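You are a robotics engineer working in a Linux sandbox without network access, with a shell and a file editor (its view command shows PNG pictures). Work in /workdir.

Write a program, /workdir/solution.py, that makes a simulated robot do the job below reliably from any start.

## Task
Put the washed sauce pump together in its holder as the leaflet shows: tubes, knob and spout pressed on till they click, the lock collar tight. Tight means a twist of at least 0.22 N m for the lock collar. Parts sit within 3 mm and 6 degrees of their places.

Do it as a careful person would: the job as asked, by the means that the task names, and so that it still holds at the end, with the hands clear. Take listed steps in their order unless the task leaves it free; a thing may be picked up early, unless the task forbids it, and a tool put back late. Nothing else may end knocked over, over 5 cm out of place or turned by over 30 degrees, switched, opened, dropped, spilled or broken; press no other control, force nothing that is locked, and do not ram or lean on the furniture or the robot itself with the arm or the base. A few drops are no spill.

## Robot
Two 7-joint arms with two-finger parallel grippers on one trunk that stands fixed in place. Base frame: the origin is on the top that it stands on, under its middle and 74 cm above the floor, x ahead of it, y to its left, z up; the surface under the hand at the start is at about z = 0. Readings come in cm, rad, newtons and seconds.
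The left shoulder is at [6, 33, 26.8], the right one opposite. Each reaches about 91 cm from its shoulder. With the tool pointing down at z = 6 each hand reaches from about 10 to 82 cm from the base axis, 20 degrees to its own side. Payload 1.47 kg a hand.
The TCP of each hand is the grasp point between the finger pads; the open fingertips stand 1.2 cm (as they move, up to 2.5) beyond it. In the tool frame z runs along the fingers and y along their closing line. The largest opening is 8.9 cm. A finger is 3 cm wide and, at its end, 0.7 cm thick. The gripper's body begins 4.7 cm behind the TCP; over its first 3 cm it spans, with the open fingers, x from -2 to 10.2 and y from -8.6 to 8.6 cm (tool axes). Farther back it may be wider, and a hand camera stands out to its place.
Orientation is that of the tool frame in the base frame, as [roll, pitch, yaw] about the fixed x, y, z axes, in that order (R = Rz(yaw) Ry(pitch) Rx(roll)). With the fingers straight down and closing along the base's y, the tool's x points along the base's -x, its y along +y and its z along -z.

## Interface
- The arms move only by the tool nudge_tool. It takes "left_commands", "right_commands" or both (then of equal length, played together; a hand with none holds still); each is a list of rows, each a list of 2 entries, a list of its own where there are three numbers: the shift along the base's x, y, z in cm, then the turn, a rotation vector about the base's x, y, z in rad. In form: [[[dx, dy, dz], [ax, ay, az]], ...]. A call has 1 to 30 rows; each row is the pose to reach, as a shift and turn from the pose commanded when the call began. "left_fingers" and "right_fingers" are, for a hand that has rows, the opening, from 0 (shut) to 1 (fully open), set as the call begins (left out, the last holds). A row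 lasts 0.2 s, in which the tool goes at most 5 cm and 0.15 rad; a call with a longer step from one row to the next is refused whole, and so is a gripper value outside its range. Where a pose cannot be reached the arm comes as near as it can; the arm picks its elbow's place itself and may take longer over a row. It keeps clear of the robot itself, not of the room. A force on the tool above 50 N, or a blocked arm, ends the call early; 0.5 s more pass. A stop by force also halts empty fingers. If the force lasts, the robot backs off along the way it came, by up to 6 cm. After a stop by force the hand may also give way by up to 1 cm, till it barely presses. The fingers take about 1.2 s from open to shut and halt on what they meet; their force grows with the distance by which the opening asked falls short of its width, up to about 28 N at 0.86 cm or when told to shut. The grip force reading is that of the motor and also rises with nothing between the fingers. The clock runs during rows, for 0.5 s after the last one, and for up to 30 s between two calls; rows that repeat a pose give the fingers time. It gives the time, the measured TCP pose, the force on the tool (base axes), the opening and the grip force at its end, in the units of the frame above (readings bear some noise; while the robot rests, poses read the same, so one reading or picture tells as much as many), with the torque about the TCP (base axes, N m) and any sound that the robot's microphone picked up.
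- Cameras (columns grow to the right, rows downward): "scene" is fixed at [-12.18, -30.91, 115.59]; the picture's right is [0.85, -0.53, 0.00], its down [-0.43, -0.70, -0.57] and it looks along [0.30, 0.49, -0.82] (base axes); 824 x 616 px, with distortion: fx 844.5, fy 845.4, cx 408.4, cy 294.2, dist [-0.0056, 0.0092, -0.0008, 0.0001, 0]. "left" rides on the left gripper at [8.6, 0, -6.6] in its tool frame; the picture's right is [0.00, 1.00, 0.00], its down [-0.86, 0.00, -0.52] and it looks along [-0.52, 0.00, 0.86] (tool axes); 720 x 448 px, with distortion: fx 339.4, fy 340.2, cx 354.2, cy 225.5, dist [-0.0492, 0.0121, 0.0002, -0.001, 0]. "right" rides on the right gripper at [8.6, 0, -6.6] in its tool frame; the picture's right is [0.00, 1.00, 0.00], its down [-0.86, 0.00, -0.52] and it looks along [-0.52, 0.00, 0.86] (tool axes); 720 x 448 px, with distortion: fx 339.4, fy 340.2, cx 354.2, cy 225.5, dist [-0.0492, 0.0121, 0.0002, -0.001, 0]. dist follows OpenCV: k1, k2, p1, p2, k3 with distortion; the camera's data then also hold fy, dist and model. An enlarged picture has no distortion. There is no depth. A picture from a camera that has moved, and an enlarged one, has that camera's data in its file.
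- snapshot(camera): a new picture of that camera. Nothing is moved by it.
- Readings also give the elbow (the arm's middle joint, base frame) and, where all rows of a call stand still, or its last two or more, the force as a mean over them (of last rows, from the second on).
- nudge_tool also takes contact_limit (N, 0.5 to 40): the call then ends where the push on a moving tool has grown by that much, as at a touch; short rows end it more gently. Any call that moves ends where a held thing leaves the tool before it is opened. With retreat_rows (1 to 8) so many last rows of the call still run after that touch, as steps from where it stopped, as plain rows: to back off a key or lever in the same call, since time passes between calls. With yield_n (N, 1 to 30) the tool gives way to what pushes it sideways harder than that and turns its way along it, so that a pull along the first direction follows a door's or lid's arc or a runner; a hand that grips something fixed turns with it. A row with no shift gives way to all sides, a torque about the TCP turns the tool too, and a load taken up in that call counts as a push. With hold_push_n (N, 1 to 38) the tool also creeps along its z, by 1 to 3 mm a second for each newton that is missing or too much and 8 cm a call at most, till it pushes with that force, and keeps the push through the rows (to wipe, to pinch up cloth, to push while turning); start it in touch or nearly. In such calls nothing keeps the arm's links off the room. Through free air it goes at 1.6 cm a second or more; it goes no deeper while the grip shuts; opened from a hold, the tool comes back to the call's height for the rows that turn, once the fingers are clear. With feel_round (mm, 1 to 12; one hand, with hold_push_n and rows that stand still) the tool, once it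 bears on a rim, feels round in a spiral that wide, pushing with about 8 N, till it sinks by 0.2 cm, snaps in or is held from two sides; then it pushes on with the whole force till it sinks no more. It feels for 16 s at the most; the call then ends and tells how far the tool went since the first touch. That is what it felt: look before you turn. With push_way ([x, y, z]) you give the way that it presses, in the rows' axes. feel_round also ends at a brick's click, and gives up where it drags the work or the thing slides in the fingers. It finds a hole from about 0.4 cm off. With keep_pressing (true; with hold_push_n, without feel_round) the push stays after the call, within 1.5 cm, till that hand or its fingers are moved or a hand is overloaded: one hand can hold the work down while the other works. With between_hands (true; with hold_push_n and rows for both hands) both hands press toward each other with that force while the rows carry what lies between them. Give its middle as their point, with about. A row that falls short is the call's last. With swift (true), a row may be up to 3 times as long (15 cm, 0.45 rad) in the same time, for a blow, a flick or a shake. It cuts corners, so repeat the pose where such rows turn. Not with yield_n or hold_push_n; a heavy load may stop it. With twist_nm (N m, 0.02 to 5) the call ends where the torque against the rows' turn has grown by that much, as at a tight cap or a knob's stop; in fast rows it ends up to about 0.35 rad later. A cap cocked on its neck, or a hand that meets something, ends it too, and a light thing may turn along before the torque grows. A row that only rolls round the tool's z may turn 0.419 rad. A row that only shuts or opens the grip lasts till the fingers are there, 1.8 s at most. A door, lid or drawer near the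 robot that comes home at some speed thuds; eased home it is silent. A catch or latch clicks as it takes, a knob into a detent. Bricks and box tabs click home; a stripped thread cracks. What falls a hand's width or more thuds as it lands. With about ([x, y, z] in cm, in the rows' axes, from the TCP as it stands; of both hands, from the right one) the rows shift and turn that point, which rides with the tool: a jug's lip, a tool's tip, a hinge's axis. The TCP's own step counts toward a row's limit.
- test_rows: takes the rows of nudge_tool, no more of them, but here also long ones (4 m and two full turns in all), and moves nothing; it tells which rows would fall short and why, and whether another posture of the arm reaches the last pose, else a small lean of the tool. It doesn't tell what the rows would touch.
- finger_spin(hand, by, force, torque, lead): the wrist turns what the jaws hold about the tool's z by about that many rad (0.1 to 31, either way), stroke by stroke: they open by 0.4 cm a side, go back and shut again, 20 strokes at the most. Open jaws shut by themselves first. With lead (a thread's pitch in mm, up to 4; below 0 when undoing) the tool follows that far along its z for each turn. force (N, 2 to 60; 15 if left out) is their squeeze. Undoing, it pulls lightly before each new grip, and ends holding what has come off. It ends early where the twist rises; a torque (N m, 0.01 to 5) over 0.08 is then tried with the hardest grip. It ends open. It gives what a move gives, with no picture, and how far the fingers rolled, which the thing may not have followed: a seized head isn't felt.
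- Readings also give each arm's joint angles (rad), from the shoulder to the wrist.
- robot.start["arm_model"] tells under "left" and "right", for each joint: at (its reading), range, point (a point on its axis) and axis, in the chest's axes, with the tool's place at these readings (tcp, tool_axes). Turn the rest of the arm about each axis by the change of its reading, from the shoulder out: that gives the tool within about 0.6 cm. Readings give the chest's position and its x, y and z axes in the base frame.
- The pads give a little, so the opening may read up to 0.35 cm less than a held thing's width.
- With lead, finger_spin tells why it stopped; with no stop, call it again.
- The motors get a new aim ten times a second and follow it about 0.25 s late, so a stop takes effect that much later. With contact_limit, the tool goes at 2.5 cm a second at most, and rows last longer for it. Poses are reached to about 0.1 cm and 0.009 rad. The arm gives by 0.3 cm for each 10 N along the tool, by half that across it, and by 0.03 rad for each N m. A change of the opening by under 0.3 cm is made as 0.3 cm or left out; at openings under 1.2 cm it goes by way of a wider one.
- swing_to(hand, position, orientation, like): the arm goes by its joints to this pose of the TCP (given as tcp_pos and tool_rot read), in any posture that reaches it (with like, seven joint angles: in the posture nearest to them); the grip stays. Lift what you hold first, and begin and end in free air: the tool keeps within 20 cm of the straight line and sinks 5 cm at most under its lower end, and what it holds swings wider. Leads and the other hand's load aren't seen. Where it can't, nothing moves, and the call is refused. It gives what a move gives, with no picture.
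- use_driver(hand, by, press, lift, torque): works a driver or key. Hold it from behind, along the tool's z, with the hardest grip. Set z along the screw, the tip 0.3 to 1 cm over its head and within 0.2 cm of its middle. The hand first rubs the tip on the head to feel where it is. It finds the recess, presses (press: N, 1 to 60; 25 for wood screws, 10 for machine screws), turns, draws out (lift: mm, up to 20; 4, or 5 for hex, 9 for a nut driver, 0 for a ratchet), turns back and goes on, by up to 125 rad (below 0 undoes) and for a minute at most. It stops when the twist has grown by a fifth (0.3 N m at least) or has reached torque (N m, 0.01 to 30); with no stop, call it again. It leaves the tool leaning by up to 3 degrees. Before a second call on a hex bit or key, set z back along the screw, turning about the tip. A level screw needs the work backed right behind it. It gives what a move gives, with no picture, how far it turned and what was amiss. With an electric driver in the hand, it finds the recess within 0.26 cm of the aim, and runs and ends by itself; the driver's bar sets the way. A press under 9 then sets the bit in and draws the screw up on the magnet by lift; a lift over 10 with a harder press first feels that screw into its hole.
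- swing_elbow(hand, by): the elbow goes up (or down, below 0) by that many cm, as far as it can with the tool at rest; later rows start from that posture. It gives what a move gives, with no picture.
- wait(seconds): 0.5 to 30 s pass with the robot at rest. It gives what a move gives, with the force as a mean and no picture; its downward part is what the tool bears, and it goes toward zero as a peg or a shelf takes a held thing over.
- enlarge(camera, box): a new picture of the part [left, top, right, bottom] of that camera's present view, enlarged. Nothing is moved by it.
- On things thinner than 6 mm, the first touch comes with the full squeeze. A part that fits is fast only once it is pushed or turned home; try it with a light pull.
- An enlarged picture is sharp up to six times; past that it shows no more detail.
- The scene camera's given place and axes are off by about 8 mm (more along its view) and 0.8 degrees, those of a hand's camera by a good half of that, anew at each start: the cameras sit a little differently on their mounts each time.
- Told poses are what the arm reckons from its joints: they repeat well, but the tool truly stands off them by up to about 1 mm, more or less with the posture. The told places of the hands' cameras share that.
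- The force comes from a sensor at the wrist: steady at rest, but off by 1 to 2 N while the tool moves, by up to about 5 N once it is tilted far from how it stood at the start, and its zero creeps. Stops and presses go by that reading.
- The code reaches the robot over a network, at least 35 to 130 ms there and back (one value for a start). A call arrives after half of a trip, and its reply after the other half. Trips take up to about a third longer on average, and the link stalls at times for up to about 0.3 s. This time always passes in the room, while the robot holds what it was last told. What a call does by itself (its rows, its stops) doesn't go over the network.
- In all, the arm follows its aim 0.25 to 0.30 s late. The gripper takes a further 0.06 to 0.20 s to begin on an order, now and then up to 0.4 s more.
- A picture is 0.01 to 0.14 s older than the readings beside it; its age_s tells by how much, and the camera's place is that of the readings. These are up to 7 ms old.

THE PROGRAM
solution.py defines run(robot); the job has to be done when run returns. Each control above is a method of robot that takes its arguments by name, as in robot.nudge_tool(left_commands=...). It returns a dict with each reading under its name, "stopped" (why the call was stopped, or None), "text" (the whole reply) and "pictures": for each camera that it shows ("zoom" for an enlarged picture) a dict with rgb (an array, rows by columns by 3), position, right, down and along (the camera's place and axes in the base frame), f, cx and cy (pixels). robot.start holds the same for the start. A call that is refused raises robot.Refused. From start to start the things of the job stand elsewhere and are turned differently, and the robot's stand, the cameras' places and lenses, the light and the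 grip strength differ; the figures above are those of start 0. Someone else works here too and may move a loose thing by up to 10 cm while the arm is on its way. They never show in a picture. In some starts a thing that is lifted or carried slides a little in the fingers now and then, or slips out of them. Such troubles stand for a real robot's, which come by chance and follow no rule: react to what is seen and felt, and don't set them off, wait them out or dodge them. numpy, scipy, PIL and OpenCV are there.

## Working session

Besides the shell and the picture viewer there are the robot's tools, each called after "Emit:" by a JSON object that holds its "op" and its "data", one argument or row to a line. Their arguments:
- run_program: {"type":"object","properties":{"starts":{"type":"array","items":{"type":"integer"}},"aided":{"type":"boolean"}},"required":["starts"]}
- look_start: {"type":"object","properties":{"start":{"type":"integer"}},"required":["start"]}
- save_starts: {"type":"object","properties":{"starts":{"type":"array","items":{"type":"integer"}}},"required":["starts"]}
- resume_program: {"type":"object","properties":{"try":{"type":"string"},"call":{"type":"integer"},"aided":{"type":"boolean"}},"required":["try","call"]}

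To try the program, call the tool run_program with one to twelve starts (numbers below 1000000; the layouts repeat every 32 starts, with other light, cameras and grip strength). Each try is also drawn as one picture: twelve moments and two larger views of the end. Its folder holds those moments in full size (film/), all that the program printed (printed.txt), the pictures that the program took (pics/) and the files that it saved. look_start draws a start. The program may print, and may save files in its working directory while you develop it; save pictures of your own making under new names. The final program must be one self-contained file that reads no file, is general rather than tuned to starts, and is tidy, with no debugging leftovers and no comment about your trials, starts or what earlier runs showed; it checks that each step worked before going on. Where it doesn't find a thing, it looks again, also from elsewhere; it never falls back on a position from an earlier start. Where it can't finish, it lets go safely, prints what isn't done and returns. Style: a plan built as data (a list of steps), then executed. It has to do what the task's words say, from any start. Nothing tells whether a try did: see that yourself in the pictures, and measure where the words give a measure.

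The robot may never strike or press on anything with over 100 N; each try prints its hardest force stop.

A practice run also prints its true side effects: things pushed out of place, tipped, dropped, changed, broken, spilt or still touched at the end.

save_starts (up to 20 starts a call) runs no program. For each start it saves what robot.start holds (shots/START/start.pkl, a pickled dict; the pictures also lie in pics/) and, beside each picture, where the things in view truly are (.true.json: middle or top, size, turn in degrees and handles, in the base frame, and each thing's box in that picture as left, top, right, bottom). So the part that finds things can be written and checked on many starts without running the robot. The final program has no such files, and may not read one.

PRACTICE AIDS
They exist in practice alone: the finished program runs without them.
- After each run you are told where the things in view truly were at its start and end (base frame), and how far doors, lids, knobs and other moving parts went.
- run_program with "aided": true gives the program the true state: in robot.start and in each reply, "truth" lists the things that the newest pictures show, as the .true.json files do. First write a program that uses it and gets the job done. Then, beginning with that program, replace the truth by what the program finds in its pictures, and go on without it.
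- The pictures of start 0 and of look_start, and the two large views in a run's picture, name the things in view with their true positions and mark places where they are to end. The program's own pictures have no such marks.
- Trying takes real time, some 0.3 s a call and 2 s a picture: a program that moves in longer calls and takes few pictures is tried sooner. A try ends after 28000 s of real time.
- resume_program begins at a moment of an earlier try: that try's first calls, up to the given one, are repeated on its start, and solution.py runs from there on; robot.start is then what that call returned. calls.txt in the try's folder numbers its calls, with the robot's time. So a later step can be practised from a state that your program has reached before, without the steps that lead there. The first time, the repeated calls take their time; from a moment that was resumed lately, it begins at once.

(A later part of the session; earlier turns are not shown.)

Emit:
{"op": "run_program", "data": {
  "starts": [229,202,203,204,205,206,207,208,209,210],
  "aided": true
}}

```text
start 229: the program ran to its end; ended at 1007 s after 692 calls; force stops 0; side effects: none; picture: runs/039_start229/film.png
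truly, at the start (base frame, cm): valve ball middle [57.5, 28.6, 0.7], turned 130.0 degrees; valve ball middle [11.5, -4.2, 0.7], turned -114.0 degrees; return spring middle [36.7, 10.1, 1.2], turned -177.0 degrees; plunger middle [32.2, 19.1, 5.8], turned -123.0 degrees; pump cover middle [46.4, 6.3, 1.6], turned -104.0 degrees; portion ring middle [13.3, -27.3, 0.6], turned -15.0 degrees; portion ring middle [45.8, -11.6, 0.6], turned 9.0 degrees; outlet tube middle [44.5, 17.5, 6.8], turned -90.0 degrees; lock collar middle [14.0, -9.9, 0.9], turned -128.0 degrees; red knob middle [25.6, -13.5, 1.5], turned -171.0 degrees; swivel spout middle [36.4, -18.8, 1.6], turned -124.0 degrees; valve foot middle [30.0, 1.5, 2.3], turned -90.0 degrees; sauce pump leaflet middle [61.4, 1.5, 13.3], turned -90.0 degrees
truly, at the end (base frame, cm): plunger middle [30.2, 3.6, 13.6], turned 177.0 degrees; pump cover middle [30.1, 1.5, 10.9], turned -92.0 degrees; portion ring middle [30.1, 3.6, 14.8], turned -179.0 degrees; portion ring middle [30.2, 3.6, 13.6], turned 66.0 degrees; pump barrel middle [30.1, 3.5, 7.6], turned 66.0 degrees; outlet tube middle [30.1, -1.5, 8.6], turned 90.0 degrees; lock collar middle [30.2, 3.6, 12.2], turned -149.0 degrees; red knob middle [30.2, 3.6, 18.9], turned -170.0 degrees; swivel spout middle [30.0, -4.2, 14.8], turned -92.0 degrees; valve foot middle [30.1, 1.5, 2.3], turned -90.0 degrees; sauce pump leaflet middle [61.4, 1.5, 13.3], turned -90.0 degrees; wide wash arm middle [23.5, -70.5, 1.2], turned -90.0 degrees
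press on (spout): the spout is not where it was
the pump is put together

start 202: the program ran to its end; ended at 1139 s after 777 calls; force stops 0; side effects: none; picture: runs/039_start202/film.png
truly, at the start (base frame, cm): valve ball middle [39.7, 22.0, 1.5], turned 139.0 degrees; valve ball middle [43.8, -8.5, 0.7], turned -86.0 degrees; return spring middle [23.9, 20.7, 3.1], turned -35.0 degrees; plunger middle [38.5, -0.5, 5.0], turned 49.0 degrees; pump cover middle [35.3, 11.7, 1.1], turned 11.0 degrees; portion ring middle [43.0, -23.2, 0.6], turned -111.0 degrees; portion ring middle [17.7, -13.6, 0.6], turned -28.0 degrees; pump barrel middle [21.9, 3.8, 2.1], turned -60.0 degrees; outlet tube middle [44.5, 17.5, 6.8], turned -90.0 degrees; lock collar middle [28.1, -27.5, 0.9], turned 52.0 degrees; red knob middle [25.1, -14.3, 1.5], turned 4.0 degrees; swivel spout middle [33.6, -14.7, 1.6], turned -86.0 degrees; brass rinse nozzle middle [40.0, -41.5, 1.8], turned -90.0 degrees; grey wash jet middle [35.0, -41.5, 1.8], turned -90.0 degrees; grey wash jet middle [45.0, -41.5, 1.8], turned -90.0 degrees; valve foot middle [30.0, 1.5, 2.3], turned -90.0 degrees
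truly, at the end (base frame, cm): plunger middle [30.1, 3.5, 13.6], turned 28.0 degrees; pump cover middle [30.0, 1.5, 10.9], turned -92.0 degrees; portion ring middle [30.1, 3.6, 14.8], turned -139.0 degrees; portion ring middle [30.1, 3.6, 13.6], turned -22.0 degrees; pump barrel middle [30.0, 3.5, 7.6], turned -90.0 degrees; outlet tube middle [30.0, -1.5, 8.6], turned 90.0 degrees; lock collar middle [30.0, 3.5, 12.2], turned 39.0 degrees; red knob middle [30.1, 3.5, 18.9], turned 5.0 degrees; swivel spout middle [30.0, -4.3, 14.8], turned -89.0 degrees; valve foot middle [30.0, 1.5, 2.3], turned -91.0 degrees; sauce pump leaflet middle [60.6, 2.4, 13.3], turned -89.0 degrees; wide wash arm middle [23.5, -70.5, 1.2], turned -90.0 degrees
lay ready (barrel): the barrel left the fingers
slide on (plunger): the plunger left the fingers
slide on (ring 2): the ring left the fingers
the pump is put together

start 203: the program ran to its end; ended at 1054 s after 715 calls; force stops 0; side effects: none; picture: runs/039_start203/film.png
truly, at the start (base frame, cm): valve ball middle [21.5, 4.0, 0.7], turned 90.0 degrees; valve ball middle [40.2, 9.4, 0.7], turned -65.0 degrees; return spring middle [47.5, 33.3, 2.3], turned -134.0 degrees; plunger middle [23.6, -10.8, 5.0], turned -68.0 degrees; pump cover middle [28.0, 28.3, 1.2], turned 54.0 degrees; portion ring middle [38.3, -27.5, 0.6], turned 48.0 degrees; portion ring middle [40.3, -18.1, 0.6], turned 22.0 degrees; pump barrel middle [16.7, 25.1, 2.1], turned 160.0 degrees; outlet tube middle [44.5, 17.5, 6.8], turned -90.0 degrees; lock collar middle [21.6, -27.8, 0.9], turned -24.0 degrees; red knob middle [19.6, 9.1, 1.5], turned -177.0 degrees; swivel spout middle [50.9, -26.3, 1.6], turned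 -43.0 degrees; sauce pump leaflet middle [59.3, 1.1, 13.3], turned -88.0 degrees; grey wash jet middle [35.0, -41.5, 1.8], turned -90.0 degrees; brass rinse nozzle middle [40.0, -41.5, 1.8], turned -90.0 degrees; blue drive jet middle [35.0, -46.5, 1.8], turned -90.0 degrees
truly, at the end (base frame, cm): plunger middle [30.1, 3.4, 13.6], turned -68.0 degrees; pump cover middle [30.0, 1.4, 10.9], turned -92.0 degrees; portion ring middle [30.1, 3.4, 14.8], turned -129.0 degrees; portion ring middle [30.1, 3.4, 13.6], turned -161.0 degrees; pump barrel middle [30.1, 3.5, 7.6], turned 83.0 degrees; outlet tube middle [30.0, -1.5, 8.6], turned 102.0 degrees; lock collar middle [30.1, 3.5, 12.2], turned 160.0 degrees; red knob middle [30.1, 3.4, 18.9], turned -137.0 degrees; swivel spout middle [30.0, -4.3, 14.8], turned -89.0 degrees; valve foot middle [30.0, 1.4, 2.3], turned -91.0 degrees; sauce pump leaflet middle [59.3, 1.1, 13.3], turned -88.0 degrees; wide wash arm middle [23.5, -70.5, 1.2], turned -90.0 degrees
lay ready (spout): the spout is not where it was
the pump is put together

start 204: the program ran to its end; ended at 985 s after 621 calls; force stops 0; side effects: none; picture: runs/039_start204/film.png
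truly, at the start (base frame, cm): valve ball middle [18.7, 14.8, 0.7], turned 75.0 degrees; valve ball middle [20.7, 3.9, 0.7], turned -99.0 degrees; return spring middle [35.0, 20.4, 3.1], turned 32.0 degrees; plunger middle [15.7, 19.2, 1.0], turned -95.0 degrees; pump cover middle [13.2, 8.2, 0.4], turned -90.0 degrees; portion ring middle [41.3, -10.0, 0.6], turned -179.0 degrees; portion ring middle [37.6, -32.8, 0.6], turned 32.0 degrees; pump barrel middle [49.4, 29.4, 2.1], turned -51.0 degrees; outlet tube middle [44.5, 17.5, 6.8], turned -90.0 degrees; lock collar middle [5.0, -13.4, 0.9], turned 145.0 degrees; red knob middle [20.2, -10.1, 1.5], turned 33.0 degrees; swivel spout middle [30.7, -18.2, 1.6], turned -57.0 degrees; sauce pump leaflet middle [60.1, 0.7, 13.3], turned -88.0 degrees; valve foot middle [30.0, 1.5, 2.3], turned -90.0 degrees; grey wash jet middle [35.0, -41.5, 1.8], turned -90.0 degrees; brass rinse nozzle middle [30.0, -41.5, 1.8], turned -90.0 degrees
truly, at the end (base frame, cm): plunger middle [30.0, 3.5, 13.6], turned -45.0 degrees; pump cover middle [29.9, 1.6, 10.9], turned -91.0 degrees; portion ring middle [30.0, 3.5, 13.6], turned 46.0 degrees; portion ring middle [29.9, 3.5, 14.8], turned -71.0 degrees; pump barrel middle [30.0, 3.5, 7.6], turned -49.0 degrees; outlet tube middle [30.0, -1.5, 8.6], turned -136.0 degrees; lock collar middle [30.0, 3.5, 12.2], turned -117.0 degrees; red knob middle [30.0, 3.5, 18.9], turned 34.0 degrees; swivel spout middle [30.0, -4.2, 14.8], turned -90.0 degrees; valve foot middle [30.0, 1.5, 2.3], turned -91.0 degrees; sauce pump leaflet middle [60.1, 0.7, 13.3], turned -88.0 degrees; wide wash arm middle [23.5, -70.5, 1.2], turned -90.0 degrees
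the pump is put together

start 205: the program ran to its end; ended at 952 s after 630 calls; force stops 0; side effects: none; picture: runs/039_start205/film.png
truly, at the start (base frame, cm): valve ball middle [3.4, 10.8, 0.7], turned 164.0 degrees; valve ball middle [42.8, -6.6, 0.7], turned 149.0 degrees; return spring middle [34.1, -6.5, 2.4], turned 85.0 degrees; plunger middle [31.0, 28.8, 5.8], turned 109.0 degrees; pump cover middle [53.5, 33.5, 0.4], turned -79.0 degrees; portion ring middle [24.2, 10.3, 0.6], turned -98.0 degrees; portion ring middle [46.9, 9.5, 0.6], turned 173.0 degrees; pump barrel middle [14.1, 12.6, 2.1], turned -145.0 degrees; outlet tube middle [44.5, 17.5, 6.8], turned -90.0 degrees; lock collar middle [18.4, -3.3, 0.9], turned -70.0 degrees; red knob middle [42.3, -13.0, 1.5], turned -143.0 degrees; swivel spout middle [42.0, -23.0, 1.6], turned -28.0 degrees; sauce pump leaflet middle [61.4, 1.5, 13.3], turned -90.0 degrees; valve foot middle [30.0, 1.5, 2.3], turned -90.0 degrees
truly, at the end (base frame, cm): plunger middle [30.1, 3.6, 13.6], turned 32.0 degrees; pump cover middle [30.1, 1.5, 10.9], turned -93.0 degrees; portion ring middle [30.1, 3.6, 13.6], turned -117.0 degrees; portion ring middle [30.1, 3.6, 14.8], turned -143.0 degrees; pump barrel middle [30.1, 3.5, 7.6], turned 66.0 degrees; outlet tube middle [30.0, -1.5, 8.6], turned -136.0 degrees; lock collar middle [30.1, 3.6, 12.2], turned -48.0 degrees; red knob middle [30.1, 3.6, 18.9], turned 36.0 degrees; swivel spout middle [30.0, -4.2, 14.8], turned -90.0 degrees; valve foot middle [30.0, 1.5, 2.3], turned -91.0 degrees; sauce pump leaflet middle [61.4, 1.5, 13.3], turned -90.0 degrees; wide wash arm middle [23.5, -70.5, 1.2], turned -90.0 degrees
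the pump is put together

start 206: the program ran to its end; ended at 1242 s after 840 calls; force stops 0; side effects: none; picture: runs/039_start206/film.png
truly, at the start (base frame, cm): valve ball middle [37.9, 25.6, 0.7], turned -47.0 degrees; valve ball middle [25.3, 62.7, 0.7], turned -3.0 degrees; return spring middle [28.6, 54.5, 3.1], turned 50.0 degrees; plunger middle [24.0, 36.6, 1.0], turned -24.0 degrees; pump cover middle [26.4, 12.3, 0.4], turned 103.0 degrees; portion ring middle [44.1, 39.0, 0.6], turned -148.0 degrees; portion ring middle [18.8, 17.2, 0.6], turned 46.0 degrees; pump barrel middle [33.3, 42.7, 2.6], turned -55.0 degrees; outlet tube middle [44.5, 47.5, 6.8], turned -90.0 degrees; lock collar middle [40.5, 18.1, 0.9], turned 2.0 degrees; red knob middle [16.3, 43.6, 1.5], turned 111.0 degrees; swivel spout middle [38.7, 7.7, 1.6], turned 15.0 degrees; sauce pump leaflet middle [61.0, 32.7, 13.3], turned -91.0 degrees; grey wash jet middle [45.0, -11.5, 1.8], turned -90.0 degrees; brass rinse nozzle middle [40.0, -11.5, 1.8], turned -90.0 degrees; grey wash jet middle [35.0, -11.5, 1.8], turned -90.0 degrees
truly, at the end (base frame, cm): plunger middle [30.2, 33.5, 13.6], turned 0.0 degrees; pump cover middle [30.0, 31.6, 10.9], turned -92.0 degrees; portion ring middle [30.1, 33.5, 14.8], turned 33.0 degrees; portion ring middle [30.2, 33.5, 13.6], turned 104.0 degrees; pump barrel middle [30.1, 33.5, 7.6], turned 115.0 degrees; outlet tube middle [30.0, 28.5, 8.6], turned 14.0 degrees; lock collar middle [30.1, 33.5, 12.2], turned 125.0 degrees; red knob middle [30.2, 33.5, 18.9], turned -80.0 degrees; swivel spout middle [30.0, 25.8, 14.8], turned -90.0 degrees; valve foot middle [30.0, 31.5, 2.3], turned -91.0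 degrees; sauce pump leaflet middle [61.0, 32.7, 13.3], turned -91.0 degrees
lay ready (plunger): the plunger is not where it was
press on (spout): the spout left the fingers
the pump is put together

start 207: the program ran to its end; ended at 2253 s after 1592 calls; force stops 0; side effects: none; picture: runs/039_start207/film.png
truly, at the start (base frame, cm): valve ball middle [38.4, 65.8, 0.7], turned 77.0 degrees; return spring middle [16.7, 28.3, 2.3], turned 108.0 degrees; plunger middle [25.4, 37.1, 1.0], turned 133.0 degrees; pump cover middle [47.2, 37.3, 1.3], turned -88.0 degrees; portion ring middle [11.4, 10.0, 0.6], turned 80.0 degrees; portion ring middle [36.4, 18.6, 0.6], turned 5.0 degrees; pump barrel middle [35.7, 32.8, 2.0], turned -173.0 degrees; outlet tube middle [44.5, 47.5, 6.8], turned -90.0 degrees; lock collar middle [23.5, 12.9, 0.9], turned 133.0 degrees; red knob middle [18.7, -3.1, 1.5], turned -113.0 degrees; swivel spout middle [41.4, 7.6, 1.6], turned 161.0 degrees; grey wash jet middle [45.0, -11.5, 1.8], turned -90.0 degrees; brass rinse nozzle middle [40.0, -11.5, 1.8], turned -90.0 degrees; brass rinse nozzle middle [45.0, -16.5, 1.8], turned -90.0 degrees; grey wash jet middle [40.0, -16.5, 1.8], turned -90.0 degrees; sauce pump leaflet middle [61.4, 31.5, 13.3], turned -90.0 degrees
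truly, at the end (base frame, cm): plunger middle [30.1, 33.9, 13.6], turned -34.0 degrees; pump cover middle [30.1, 31.5, 12.2], turned -90.0 degrees; portion ring middle [11.4, 10.0, 0.6], turned 80.0 degrees; portion ring middle [36.4, 18.6, 0.6], turned 5.0 degrees; pump barrel middle [30.1, 33.8, 7.6], turned 124.0 degrees; outlet tube middle [30.1, 28.6, 8.6], turned 147.0 degrees; lock collar middle [28.6, 9.3, 0.9], turned -25.0 degrees; red knob middle [18.7, -3.1, 1.5], turned -113.0 degrees; swivel spout middle [41.4, 7.6, 1.6], turned 161.0 degrees; brass rinse nozzle middle [30.0, -11.5, 1.8], turned -90.0 degrees; blue drive jet middle [25.0, -11.5, 1.8], turned -90.0 degrees; valve foot middle [30.1, 31.6, 2.3], turned -90.0 degrees; grey wash jet middle [35.0, -11.5, 1.8], turned -90.0 degrees; brass rinse nozzle middle [40.0, -11.5, 1.8], turned -90.0 degrees; grey wash jet middle [45.0, -11.5, 1.8], turned -90.0 degrees; brass rinse nozzle middle [45.0, -16.5, 1.8], turned -90.0 degrees
lay ready (plunger): the left arm was stopped: out of reach
screw on (collar): it would not go on
screw on (collar): it would not go on
screw on (collar): it would not go on
screw on (collar): it would not go on
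screw on (collar): it would not go on
screw on (collar): it would not go on
screw on (collar): it would not go on
screw on (collar): it would not go on
not done: screw on (collar), slide on (ring 1), slide on (ring 2), press on (knob), press on (spout), swivel (spout)

start 208: the program ran to its end; ended at 984 s after 680 calls; force stops 0; side effects: none; picture: runs/039_start208/film.png
truly, at the start (base frame, cm): valve ball middle [44.0, 9.3, 0.7], turned -164.0 degrees; valve ball middle [8.7, 21.8, 0.7], turned 176.0 degrees; return spring middle [40.2, 35.9, 2.3], turned -22.0 degrees; plunger middle [19.9, -8.7, 5.0], turned -123.0 degrees; pump cover middle [28.8, 14.0, 1.2], turned -156.0 degrees; portion ring middle [13.1, -5.6, 0.6], turned 33.0 degrees; portion ring middle [35.2, -23.8, 0.6], turned 54.0 degrees; pump barrel middle [32.2, 33.3, 2.1], turned 13.0 degrees; outlet tube middle [44.5, 17.5, 6.8], turned -90.0 degrees; lock collar middle [39.6, -14.1, 0.9], turned -61.0 degrees; red knob middle [12.8, -11.1, 1.5], turned -172.0 degrees; swivel spout middle [40.4, 1.6, 1.6], turned 9.0 degrees; brass rinse nozzle middle [40.0, -41.5, 1.8], turned -90.0 degrees; grey wash jet middle [35.0, -41.5, 1.8], turned -90.0 degrees; grey wash jet middle [45.0, -41.5, 1.8], turned -90.0 degrees; valve foot middle [30.0, 1.5, 2.3], turned -90.0 degrees
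truly, at the end (base frame, cm): plunger middle [30.0, 3.4, 13.6], turned -124.0 degrees; pump cover middle [29.9, 1.4, 10.9], turned -90.0 degrees; portion ring middle [29.9, 3.4, 13.6], turned 44.0 degrees; portion ring middle [29.9, 3.4, 14.8], turned -39.0 degrees; pump barrel middle [29.9, 3.4, 7.6], turned 35.0 degrees; outlet tube middle [29.9, -1.6, 8.6], turned 90.0 degrees; lock collar middle [30.0, 3.4, 12.2], turned 129.0 degrees; red knob middle [30.0, 3.4, 18.9], turned 99.0 degrees; swivel spout middle [30.0, -4.4, 14.8], turned -90.0 degrees; valve foot middle [29.9, 1.4, 2.3], turned -90.0 degrees; sauce pump leaflet middle [61.4, 1.5, 13.3], turned -90.0 degrees; wide wash arm middle [23.5, -70.5, 1.2], turned -90.0 degrees
lay ready (barrel): the barrel is not where it was
the pump is put together

start 209: the program ran to its end; ended at 1019 s after 706 calls; force stops 0; side effects: none; picture: runs/039_start209/film.png
truly, at the start (base frame, cm): valve ball middle [30.3, 35.0, 0.7], turned -115.0 degrees; valve ball middle [17.0, -3.0, 0.7], turned 155.0 degrees; return spring middle [40.5, 34.3, 2.3], turned 19.0 degrees; plunger middle [24.4, -1.4, 5.0], turned -105.0 degrees; pump cover middle [13.9, 6.2, 0.4], turned -44.0 degrees; portion ring middle [28.1, -10.3, 0.6], turned 180.0 degrees; portion ring middle [11.9, -12.4, 0.6], turned 156.0 degrees; pump barrel middle [31.8, 12.7, 2.4], turned 37.0 degrees; outlet tube middle [44.5, 17.5, 6.8], turned -90.0 degrees; lock collar middle [29.7, -23.9, 0.9], turned -160.0 degrees; red knob middle [39.6, 3.3, 1.5], turned 78.0 degrees; swivel spout middle [10.0, -4.0, 1.6], turned 174.0 degrees; valve foot middle [30.0, 1.5, 2.3], turned -90.0 degrees; sauce pump leaflet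 middle [59.7, 2.6, 13.3], turned -95.0 degrees; grey wash jet middle [35.0, -41.5, 1.8], turned -90.0 degrees; brass rinse nozzle middle [30.0, -41.5, 1.8], turned -90.0 degrees
truly, at the end (base frame, cm): plunger middle [30.1, 3.5, 13.6], turned 91.0 degrees; pump cover middle [30.1, 1.5, 10.9], turned -92.0 degrees; portion ring middle [30.1, 3.6, 13.6], turned -137.0 degrees; portion ring middle [30.1, 3.6, 14.8], turned 154.0 degrees; pump barrel middle [30.1, 3.6, 7.6], turned 26.0 degrees; outlet tube middle [30.0, -1.4, 8.6], turned -15.0 degrees; lock collar middle [30.1, 3.6, 12.2], turned -169.0 degrees; red knob middle [30.1, 3.5, 18.9], turned -15.0 degrees; swivel spout middle [30.1, -4.2, 14.8], turned -88.0 degrees; valve foot middle [30.0, 1.6, 2.3], turned -90.0 degrees; sauce pump leaflet middle [59.7, 2.6, 13.3], turned -95.0 degrees; wide wash arm middle [23.5, -70.5, 1.2], turned -90.0 degrees
the pump is put together

start 210: the program ran to its end; ended at 553 s after 407 calls; force stops 0; side effects: none; picture: runs/039_start210/film.png
truly, at the start (base frame, cm): valve ball middle [36.0, 35.2, 0.7], turned -47.0 degrees; valve ball middle [24.5, 2.6, 0.7], turned 65.0 degrees; return spring middle [23.7, 27.3, 3.1], turned -66.0 degrees; plunger middle [15.0, 1.2, 5.0], turned -17.0 degrees; pump cover middle [37.6, 6.3, 1.1], turned 92.0 degrees; portion ring middle [24.6, -9.0, 0.6], turned -50.0 degrees; portion ring middle [40.4, -24.5, 0.6], turned 95.0 degrees; pump barrel middle [33.7, 26.9, 2.8], turned -52.0 degrees; outlet tube middle [44.5, 17.5, 6.8], turned -90.0 degrees; lock collar middle [15.6, 12.0, 0.9], turned 138.0 degrees; swivel spout middle [41.7, -11.4, 1.6], turned -43.0 degrees; valve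 foot middle [30.0, 1.5, 2.3], turned -90.0 degrees; sauce pump leaflet middle [59.5, 2.6, 13.3], turned -92.0 degrees; brass rinse nozzle middle [40.0, -41.5, 1.8], turned -90.0 degrees; grey wash jet middle [35.0, -41.5, 1.8], turned -90.0 degrees; grey wash jet middle [45.0, -41.5, 1.8], turned -90.0 degrees
truly, at the end (base frame, cm): valve ball middle [29.8, 3.3, 3.3], turned 173.0 degrees; valve ball middle [29.9, -1.7, 3.3], turned 3.0 degrees; return spring middle [17.9, -10.5, 2.3], turned -135.0 degrees; plunger middle [15.0, 1.2, 5.0], turned -17.0 degrees; pump cover middle [24.9, -18.0, 0.4], turned -31.0 degrees; portion ring middle [36.5, -14.8, 0.6], turned -57.0 degrees; portion ring middle [40.4, -24.5, 0.6], turned 95.0 degrees; pump barrel middle [47.9, 3.9, 2.1], turned -11.0 degrees; outlet tube middle [34.8, 35.9, 6.0], turned 116.0 degrees; lock collar middle [15.6, 12.0, 0.9], turned 138.0 degrees; red knob middle [12.2, -6.3, 1.5], turned 86.0 degrees; swivel spout middle [40.5, -12.4, 1.6], turned -72.0 degrees; sauce pump leaflet middle [59.5, 2.6, 13.3], turned -92.0 degrees; valve foot middle [29.9, 1.4, 2.3], turned -90.0 degrees; wide wash arm middle [23.5, -70.5, 1.2], turned -90.0 degrees; brass rinse nozzle middle [40.0, -41.5, 1.8], turned -90.0 degrees
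lay ready (cover): the cover left the fingers
press on (barrel): the barrel left the fingers
press on (barrel): no grasp was found for the barrel
press on (barrel): no grasp was found for the barrel
press on (barrel): no grasp was found for the barrel
press on (barrel): no grasp was found for the barrel
press on (barrel): no grasp was found for the barrel
press on (barrel): no grasp was found for the barrel
press on (barrel): no grasp was found for the barrel
not done: press on (barrel), press on (tube), drop in (spring), slide on (plunger), slide on (cover), screw on (collar), slide on (ring 1), slide on (ring 2), press on (knob), press on (spout), swivel (spout)
```

```bash
cd /workdir; grep -n "^==\|!!" runs/039_start207/log.txt | head -40; awk '/== slide_on plunger/,/== screw_on collar call/' runs/039_start207/log.txt | cut -c1-200
```

```text
1:== survey the table call 0 cpu 1
51:== clear_foot the foot call 64 cpu 38
79:== drop_in ball 1 call 87 cpu 40
113:== drop_in ball 2 call 115 cpu 41
144:== lay_ready cover call 140 cpu 42
196:== lay_ready barrel call 184 cpu 48
197:== lay_ready plunger call 184 cpu 48
241:!! lay ready (plunger): the left arm was stopped: out of reach
242:== lay_ready plunger call 220 cpu 52
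243:== lay_ready spring call 220 cpu 52
273:== lay_ready tube call 245 cpu 59
274:== lay_ready collar call 245 cpu 59
275:== lay_ready ring 1 call 245 cpu 59
276:== lay_ready ring 2 call 245 cpu 59
277:== lay_ready knob call 245 cpu 60
278:== lay_ready spout call 245 cpu 60
279:== press_on barrel call 245 cpu 60
322:== press_on tube call 281 cpu 61
362:== drop_in spring call 316 cpu 63
395:== slide_on plunger call 343 cpu 64
429:== slide_on cover call 371 cpu 65
497:== screw_on collar call 431 cpu 67
655:!! screw on (collar): it would not go on
656:== screw_on collar call 565 cpu 69
838:!! screw on (collar): it would not go on
839:== screw_on collar call 720 cpu 72
1009:!! screw on (collar): it would not go on
1010:== screw_on collar call 865 cpu 75
1177:!! screw on (collar): it would not go on
1178:== screw_on collar call 1005 cpu 78
1347:!! screw on (collar): it would not go on
1348:== screw_on collar call 1146 cpu 82
1520:!! screw on (collar): it would not go on
1521:== screw_on collar call 1290 cpu 84
1700:!! screw on (collar): it would not go on
1701:== screw_on collar call 1443 cpu 87
1865:!! screw on (collar): it would not go on
1879:!! not done: screw on (collar), slide on (ring 1), slide on (ring 2), press on (knob), press on (spout), swivel (spout)
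== slide_on plunger call 343 cpu 64
344 t545 nul 1 fingers=0.34 p 29.99 33.82 18.6 r -3.138 -0.005 -1.569 F -0.3 0.4 0.1 M -0.07 -0.02 -0.01 w 3.04  
346 t547 nul 6  p 35.01 33.97 30.02 r 3.14 0.0 -1.569 F -0.2 0.4 0.1 M -0.07 0.0 0.0 w 3.04  
347 t550 swl 0  p 37.02 61.47 30.01 r -3.14 0.002 1.573 F 0.1 0.7 0.2 M -0.12 0.03 -0.01 w 3.04  
349 t552 nul 7  p 42.71 66.65 16.21 r 3.141 0.002 1.571 F -0.4 0.4 0.1 M -0.07 -0.05 0.0 w 3.04  
  APPROACH plunger True w 1.0 open 3.0 tilt 0
351 enlarge camera=left box=[220, 131, 467, 285]
  fit plunger q 0.80 moved [-0.07 -0.12 -0.18] [ 0.2 -0.   0. ] at [42.59 66.54  4.82] lean 0.2 err [-0.01  0.04 -0.18] tilt 0
  fit plunger q 0.77 moved [ 0. -0.  0.] [-0.4  0.   0. ] at [42.6  66.63  5.  ] lean 0.2 err [-0.    0.13  0.  ] tilt 0
  fit plunger q 0.78 moved [0.   0.01 0.  ] [ 0.  0. -0.] at [42.6  66.64  5.  ] lean 0.0 err [-0.    0.14  0.  ] tilt 0
  shown plunger 0.60 sight 0.84 views 1
352 t556 nul 2 limit=4 p 42.61 66.55 12.16 r -3.14 0.002 1.571 F -0.3 0.3 -0.1 M -0.06 -0.03 0.0 w 3.04  
353 t557 nul 1  p 42.61 66.73 12.21 r 3.141 0.002 1.571 F -0.2 0.4 0.1 M -0.07 0.0 0.0 w 3.04  
354 t559 nul 7 limit=4 p 42.7 66.62 9.68 r -3.141 0.002 1.569 F -0.5 0.4 0.2 M -0.06 -0.05 0.0 w 3.04  
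355 t561 nul 1 fingers=0.0 p 42.61 66.7 9.68 r -3.139 0.002 1.571 F -0.6 0.4 0.2 M -0.04 -0.02 0.0 w 0.99  
357 enlarge camera=left box=[118, 169, 549, 436]
  fit plunger q 0.79 moved [ 0.1  -0.08 -0.01] [-0.2 -0.   0.2] at [42.57 66.6   4.97] lean 0.2 err [-0.03  0.1  -0.03] tilt 0
358 t563 nul 2  p 42.66 66.62 12.21 r -3.141 0.002 1.569 F -0.2 0.8 -0.2 M -0.12 0.0 0.0 w 0.99  
360 t570 nul 30  p 30.04 33.52 25.22 r -3.14 -0.005 -1.569 F -0.2 0.3 -0.6 M -0.05 0.0 0.0 w 0.99  
362 enlarge camera=left box=[92, 134, 581, 438]
  fit plunger q 0.84 moved [ 0.    0.02 -0.02] [-0.1 -0.1 -0. ] at [30.   33.81 20.5 ] lean 0.2 err [-0.1   0.11 -0.  ] tilt 0
  fit barrel q 0.77 moved [0.02 0.   0.  ] [0.1 0.  0. ] at [29.94 33.85  7.55] lean 0.6 err [-0.06  0.25 -0.05] tilt 2
363 t572 nul 2  p 30.08 33.77 25.02 r -3.14 -0.005 -1.567 F -0.3 0.3 -0.6 M -0.06 -0.03 0.0 w 0.99  
  LINEUP plunger [0. 0. 0.] held [30.   33.88 15.31] targets [29.93 33.9 ] load y 0.1
364 t574 nul 4 limit=3 p 30.1 33.78 24.1 r -3.14 -0.005 -1.567 F -0.4 0.2 -0.3 M -0.05 -0.03 0.0 w 0.99  
365 t575 nul 4 limit=3 p 30.06 33.77 23.35 r -3.14 -0.005 -1.567 F -0.3 0.3 -0.4 M -0.07 -0.03 0.01 w 0.99  
366 t577 nul 3 limit=3 p 29.97 33.8 22.7 r -3.14 -0.005 -1.567 F -0.4 0.4 -0.6 M -0.08 -0.04 0.0 w 0.99  
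367 t581 nul 21 limit=3 p 30.06 33.73 18.29 r -3.14 -0.004 -1.567 F -0.8 0.4 0.6 M -0.03 -0.02 0.0 w 0.99 row 20: touch 
  LOWER plunger True height -0.02 held [29.98 33.85] trim [-0.06  0.01  0.  ]
368 t583 nul 1 fingers=0.25 p 30.06 33.73 18.29 r -3.14 -0.004 -1.567 F -0.5 0.4 0.0 M -0.07 -0.05 0.0 w 2.2  
369 t584 nul 2  p 29.93 33.72 22.6 r -3.14 -0.004 -1.567 F -0.5 0.5 0.3 M -0.08 -0.05 -0.01 w 2.2  
371 enlarge camera=left box=[197, 144, 487, 325]
  fit plunger q 0.78 moved [-0.01  0.04 -0.  ] [-0.1  0.   0. ] at [29.97 33.89 13.6 ] lean 0.1 err [-0.03  0.09 -0.  ] tilt 0
  shown plunger 0.59 sight 0.57 views 1
== slide_on cover call 371 cpu 65
372 t587 nul 1 fingers=0.85 p 29.96 33.72 22.57 r -3.14 -0.004 -1.567 F -0.5 0.5 0.3 M -0.08 -0.05 0.0 w 7.59  
374 t589 nul 5  p 34.96 33.86 29.98 r 3.138 0.002 -1.568 F -0.5 0.2 0.0 M -0.04 -0.05 -0.01 w 7.59  
375 t591 swl 0  p 14.8 60.64 29.99 r -3.14 -0.002 -1.436 F -0.3 0.1 0.1 M -0.02 -0.02 0.0 w 7.59  
377 t594 nul 10  p 13.94 57.52 8.87 r -3.141 -0.002 -1.609 F -0.7 0.2 0.1 M -0.04 -0.07 0.0 w 7.59  
  APPROACH cover True w 5.6 open 7.6 tilt 0
379 enlarge camera=left box=[150, 120, 534, 359]
  fit cover q 0.93 moved [-0.    0.1  -0.11] [-0.   0.1 -0.3] at [13.93 59.69  0.29] lean 0.1 err [-0.07  0.19 -0.11] tilt 0
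  fit cover q 0.89 moved [0.   0.01 0.  ] [-0.6  0.1 -0. ] at [13.92 59.62  0.41] lean 0.7 err [-0.08  0.12  0.01] tilt 0
  fit cover q 0.84 moved [0.   0.01 0.  ] [0. 0. 0.] at [13.92 59.63  0.4 ] lean 0.0 err [-0.08  0.13  0.  ] tilt 0
  shown cover 0.82 sight 0.65 views 1
380 t598 nul 2 limit=4 p 13.9 57.61 4.9 r -3.141 0.0 -1.609 F -0.5 0.6 0.1 M -0.1 -0.06 0.0 w 7.59  
381 t600 nul 7 limit=4 p 13.91 57.65 2.42 r -3.141 0.0 -1.609 F -0.4 0.2 0.2 M -0.05 -0.04 0.0 w 7.59  
382 t602 nul 1 fingers=0.52 p 13.91 57.65 2.43 r -3.141 0.0 -1.609 F -0.4 0.3 0.4 M -0.06 -0.04 0.0 w 5.61  
384 enlarge camera=left box=[112, 174, 550, 447]
  fit cover q 0.84 moved [-0.1  -0.16 -0.03] [-0.3  0.  -0.3] at [13.91 59.62  0.38] lean 0.3 err [-0.09  0.12 -0.02] tilt 0
385 t604 nul 2  p 13.88 57.59 4.85 r -3.141 -0.002 -1.609 F -0.4 0.4 -0.2 M -0.09 -0.03 0.0 w 5.61  
387 t610 nul 25  p 30.05 34.72 23.09 r 3.14 0.007 -1.562 F -0.5 0.3 -0.3 M -0.07 -0.05 0.0 w 5.61  
389 snapshot camera=left
  fit cover q 0.87 moved [ 0.01  0.05 -0.06] [ 0.5 -0.   0.2] at [29.97 36.78 20.99] lean 0.6 err [-0.03  0.18 -0.11] tilt 0
  fit tube q 0.57 moved [ 0.01  0.03 -0.  ] [-0.1 -0.   0. ] at [29.96 28.69  8.6 ] lean 0.5 err [-0.04  0.19 -0.  ] tilt 0
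  fit barrel q 0.67 moved [ 0.04  0.01 -0.  ] [-0.4  0.3  0. ] at [29.98 33.85  7.55] lean 1.0 err [-0.02  0.15 -0.05] tilt 2
390 t613 nul 5  p 30.1 29.79 19.88 r 3.14 -0.004 -1.574 F -0.4 0.3 -0.2 M -0.07 -0.04 0.0 w 5.61  
  LINEUP cover [0. 0. 0.] held [30.02 31.65 17.36] targets [29.98 31.64] [29.98 31.94] load y 0.08
391 t615 nul 4 limit=3 p 30.13 29.79 19.05 r 3.14 -0.004 -1.574 F -0.4 0.2 -0.1 M -0.05 -0.04 -0.01 w 5.61  
392 t616 nul 4 limit=3 p 30.02 29.78 18.21 r 3.14 -0.004 -1.574 F -0.3 0.3 -0.3 M -0.07 -0.03 0.0 w 5.61  
393 t618 nul 3 limit=3 p 30.06 29.81 17.57 r 3.14 -0.004 -1.574 F -0.4 0.2 0.0 M -0.04 -0.03 0.0 w 5.61  
394 t619 nul 3 limit=3 p 30.08 29.79 16.94 r 3.14 -0.004 -1.574 F -0.3 0.3 -0.1 M -0.07 -0.03 0.01 w 5.61  
395 t621 nul 4 limit=3 p 30.1 29.79 16.35 r 3.14 -0.004 -1.574 F -0.5 -0.5 -0.5 M -0.06 -0.03 -0.01 w 5.61 row 4: touch 
396 t622 nul 3  p 30.09 29.79 16.22 r 3.14 -0.004 -1.574 F -0.3 -0.2 -0.4 M -0.02 -0.02 0.0 w 5.61  
397 t623 nul 3  p 30.08 29.78 16.1 r 3.14 -0.004 -1.574 F -0.5 0.2 -0.4 M -0.04 -0.06 0.0 w 5.61  
398 t624 nul 3  p 30.07 29.78 15.97 r 3.14 -0.004 -1.574 F -0.5 0.2 -0.3 M -0.05 -0.06 0.0 w 5.61  
399 t626 nul 2 limit=3 p 30.03 29.85 15.76 r 3.14 -0.004 -1.574 F -0.7 -0.6 -0.4 M -0.04 -0.05 -0.01 w 5.61 row 2: touch 
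400 t627 nul 3  p 29.99 29.86 15.72 r -3.142 -0.005 -1.574 F -0.1 -2.5 0.6 M -0.08 -0.07 0.01 w 5.61  
401 t628 nul 3  p 29.95 29.86 15.58 r 3.14 -0.004 -1.574 F -0.6 -0.6 -0.2 M -0.04 -0.05 -0.01 w 5.61  
402 t630 nul 3  p 30.04 29.78 15.47 r 3.14 -0.004 -1.574 F -0.5 0.2 -0.2 M -0.05 -0.04 0.0 w 5.61  
403 t631 nul 13 limit=3 p 29.98 29.87 15.45 r -3.14 -0.005 -1.574 F -0.1 -2.4 -1.0 M -0.08 -0.06 0.0 w 5.61 row 2: touch 
404 t632 nul 3  p 29.98 29.87 15.35 r -3.133 -0.001 -1.576 F 0.5 -3.1 0.2 M -0.12 -0.07 0.03 w 5.61  
405 t633 nul 3  p 29.99 29.85 15.15 r -3.135 0.0 -1.576 F -1.0 -1.0 0.2 M -0.09 -0.08 -0.01 w 5.61  
406 t634 nul 12 limit=3 p 29.98 29.96 15.18 r -3.131 -0.007 -1.58 F 0.2 -3.7 -0.1 M -0.12 -0.07 0.02 w 5.61 row 2: touch 
407 t636 nul 3  p 30.01 29.96 15.17 r -3.136 -0.007 -1.579 F -0.8 -4.4 1.2 M -0.19 -0.03 -0.01 w 5.61  
408 t637 nul 3  p 29.95 29.87 14.93 r -3.138 -0.002 -1.58 F -0.1 -0.7 0.2 M -0.05 -0.05 0.0 w 5.61  
409 t638 nul 3  p 29.97 29.85 14.88 r -3.138 0.007 -1.576 F -1.4 -0.4 3.0 M 0.1 -0.04 0.04 w 5.61  
410 t639 nul 11 limit=3 p 29.98 29.89 14.88 r -3.141 0.005 -1.578 F -1.1 -4.0 1.4 M -0.08 -0.01 -0.01 w 5.61 row 2: touch 
411 t641 nul 3  p 29.99 29.84 14.88 r 3.138 0.01 -1.573 F 0.3 -2.9 2.1 M 0.02 -0.06 0.04 w 5.61  
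412 t642 nul 3  p 30.01 29.82 14.84 r 3.136 0.016 -1.573 F -1.9 -0.9 4.7 M 0.19 -0.03 0.05 w 5.61  
413 t643 nul 3  p 30.03 29.79 14.75 r 3.138 0.02 -1.573 F -1.0 1.2 5.1 M 0.29 -0.07 0.01 w 5.61  
414 t644 nul 3  p 29.98 29.78 14.63 r 3.14 0.018 -1.575 F 0.1 0.4 5.5 M 0.26 -0.08 -0.04 w 5.61  
415 t646 nul 3  p 29.97 29.76 14.58 r 3.14 0.018 -1.575 F 0.3 0.5 5.7 M 0.26 -0.09 -0.04 w 5.61  
416 t647 nul 10 limit=3 p 30.05 29.78 14.47 r 3.136 0.009 -1.566 F -0.7 -0.8 -0.5 M -0.07 -0.04 0.0 w 5.61 row 4: touch 
417 t649 nul 3  p 29.93 29.75 14.36 r 3.133 0.004 -1.568 F 1.1 0.1 0.5 M -0.03 -0.12 -0.08 w 5.61  
418 t651 nul 3  p 30.01 29.78 14.33 r 3.131 0.008 -1.564 F -2.3 -2.1 4.5 M 0.16 -0.05 0.03 w 5.61  
419 t652 nul 3  p 30.02 29.77 14.32 r 3.133 0.007 -1.569 F -2.1 -0.4 5.3 M 0.25 -0.06 0.08 w 5.61  
420 t653 nul 3  p 30.01 29.74 14.16 r 3.135 0.009 -1.572 F -0.5 1.8 5.2 M 0.27 -0.07 -0.01 w 5.61  
421 t655 nul 8 limit=3 p 29.91 29.73 13.88 r 3.141 -0.003 -1.581 F 1.3 -0.2 0.1 M -0.01 -0.06 -0.05 w 5.61 row 5: touch 
  LOWER cover True height 0.86 held [29.85 31.59] trim [-0.1  -0.41  0.  ]
422 t656 nul 3  p 29.91 29.72 13.87 r 3.14 -0.002 -1.579 F 0.2 2.6 4.9 M 0.22 -0.06 0.02 w 5.61  
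423 t658 nul 3  p 29.93 29.73 13.84 r 3.14 -0.003 -1.579 F -2.9 0.4 8.1 M 0.24 0.01 0.04 w 5.61  
424 t658 nul 1  p 29.86 29.72 13.88 r 3.141 -0.01 -1.581 F 1.5 0.0 0.9 M 0.06 -0.08 -0.07 w 5.61  
425 t660 nul 1 fingers=0.77 p 29.83 29.74 13.83 r 3.141 -0.01 -1.581 F -0.5 0.0 0.4 M -0.02 -0.04 0.0 w 6.84  
426 t661 nul 3  p 29.8 29.69 22.59 r -3.14 -0.01 -1.583 F -0.4 0.0 0.0 M -0.02 -0.04 -0.01 w 6.84  
428 enlarge camera=left box=[168, 102, 517, 320]
  fit cover q 0.32 moved [-0.09  0.15  0.  ] [0.  0.1 0.4] at [29.7  31.72 10.9 ] lean 0.1 err [-0.2   0.22 -1.3 ] tilt 10
  shown cover 0.25 sight 0.47 views 1
429 t665 nul 7  p 29.83 29.71 24.09 r -3.14 -0.009 -0.675 F -0.5 0.2 0.3 M -0.05 -0.05 0.0 w 6.84  
431 enlarge camera=left box=[159, 87, 497, 297]
  fit cover q 0.44 moved [-0.23  0.23 -0.  ] [0.2 0.3 0.1] at [29.57 31.79 10.9 ] lean 0.3 err [-0.33  0.29 -1.3 ] tilt 10
  shown cover 0.41 sight 0.53 views 1
== screw_on collar call 431 cpu 67
```

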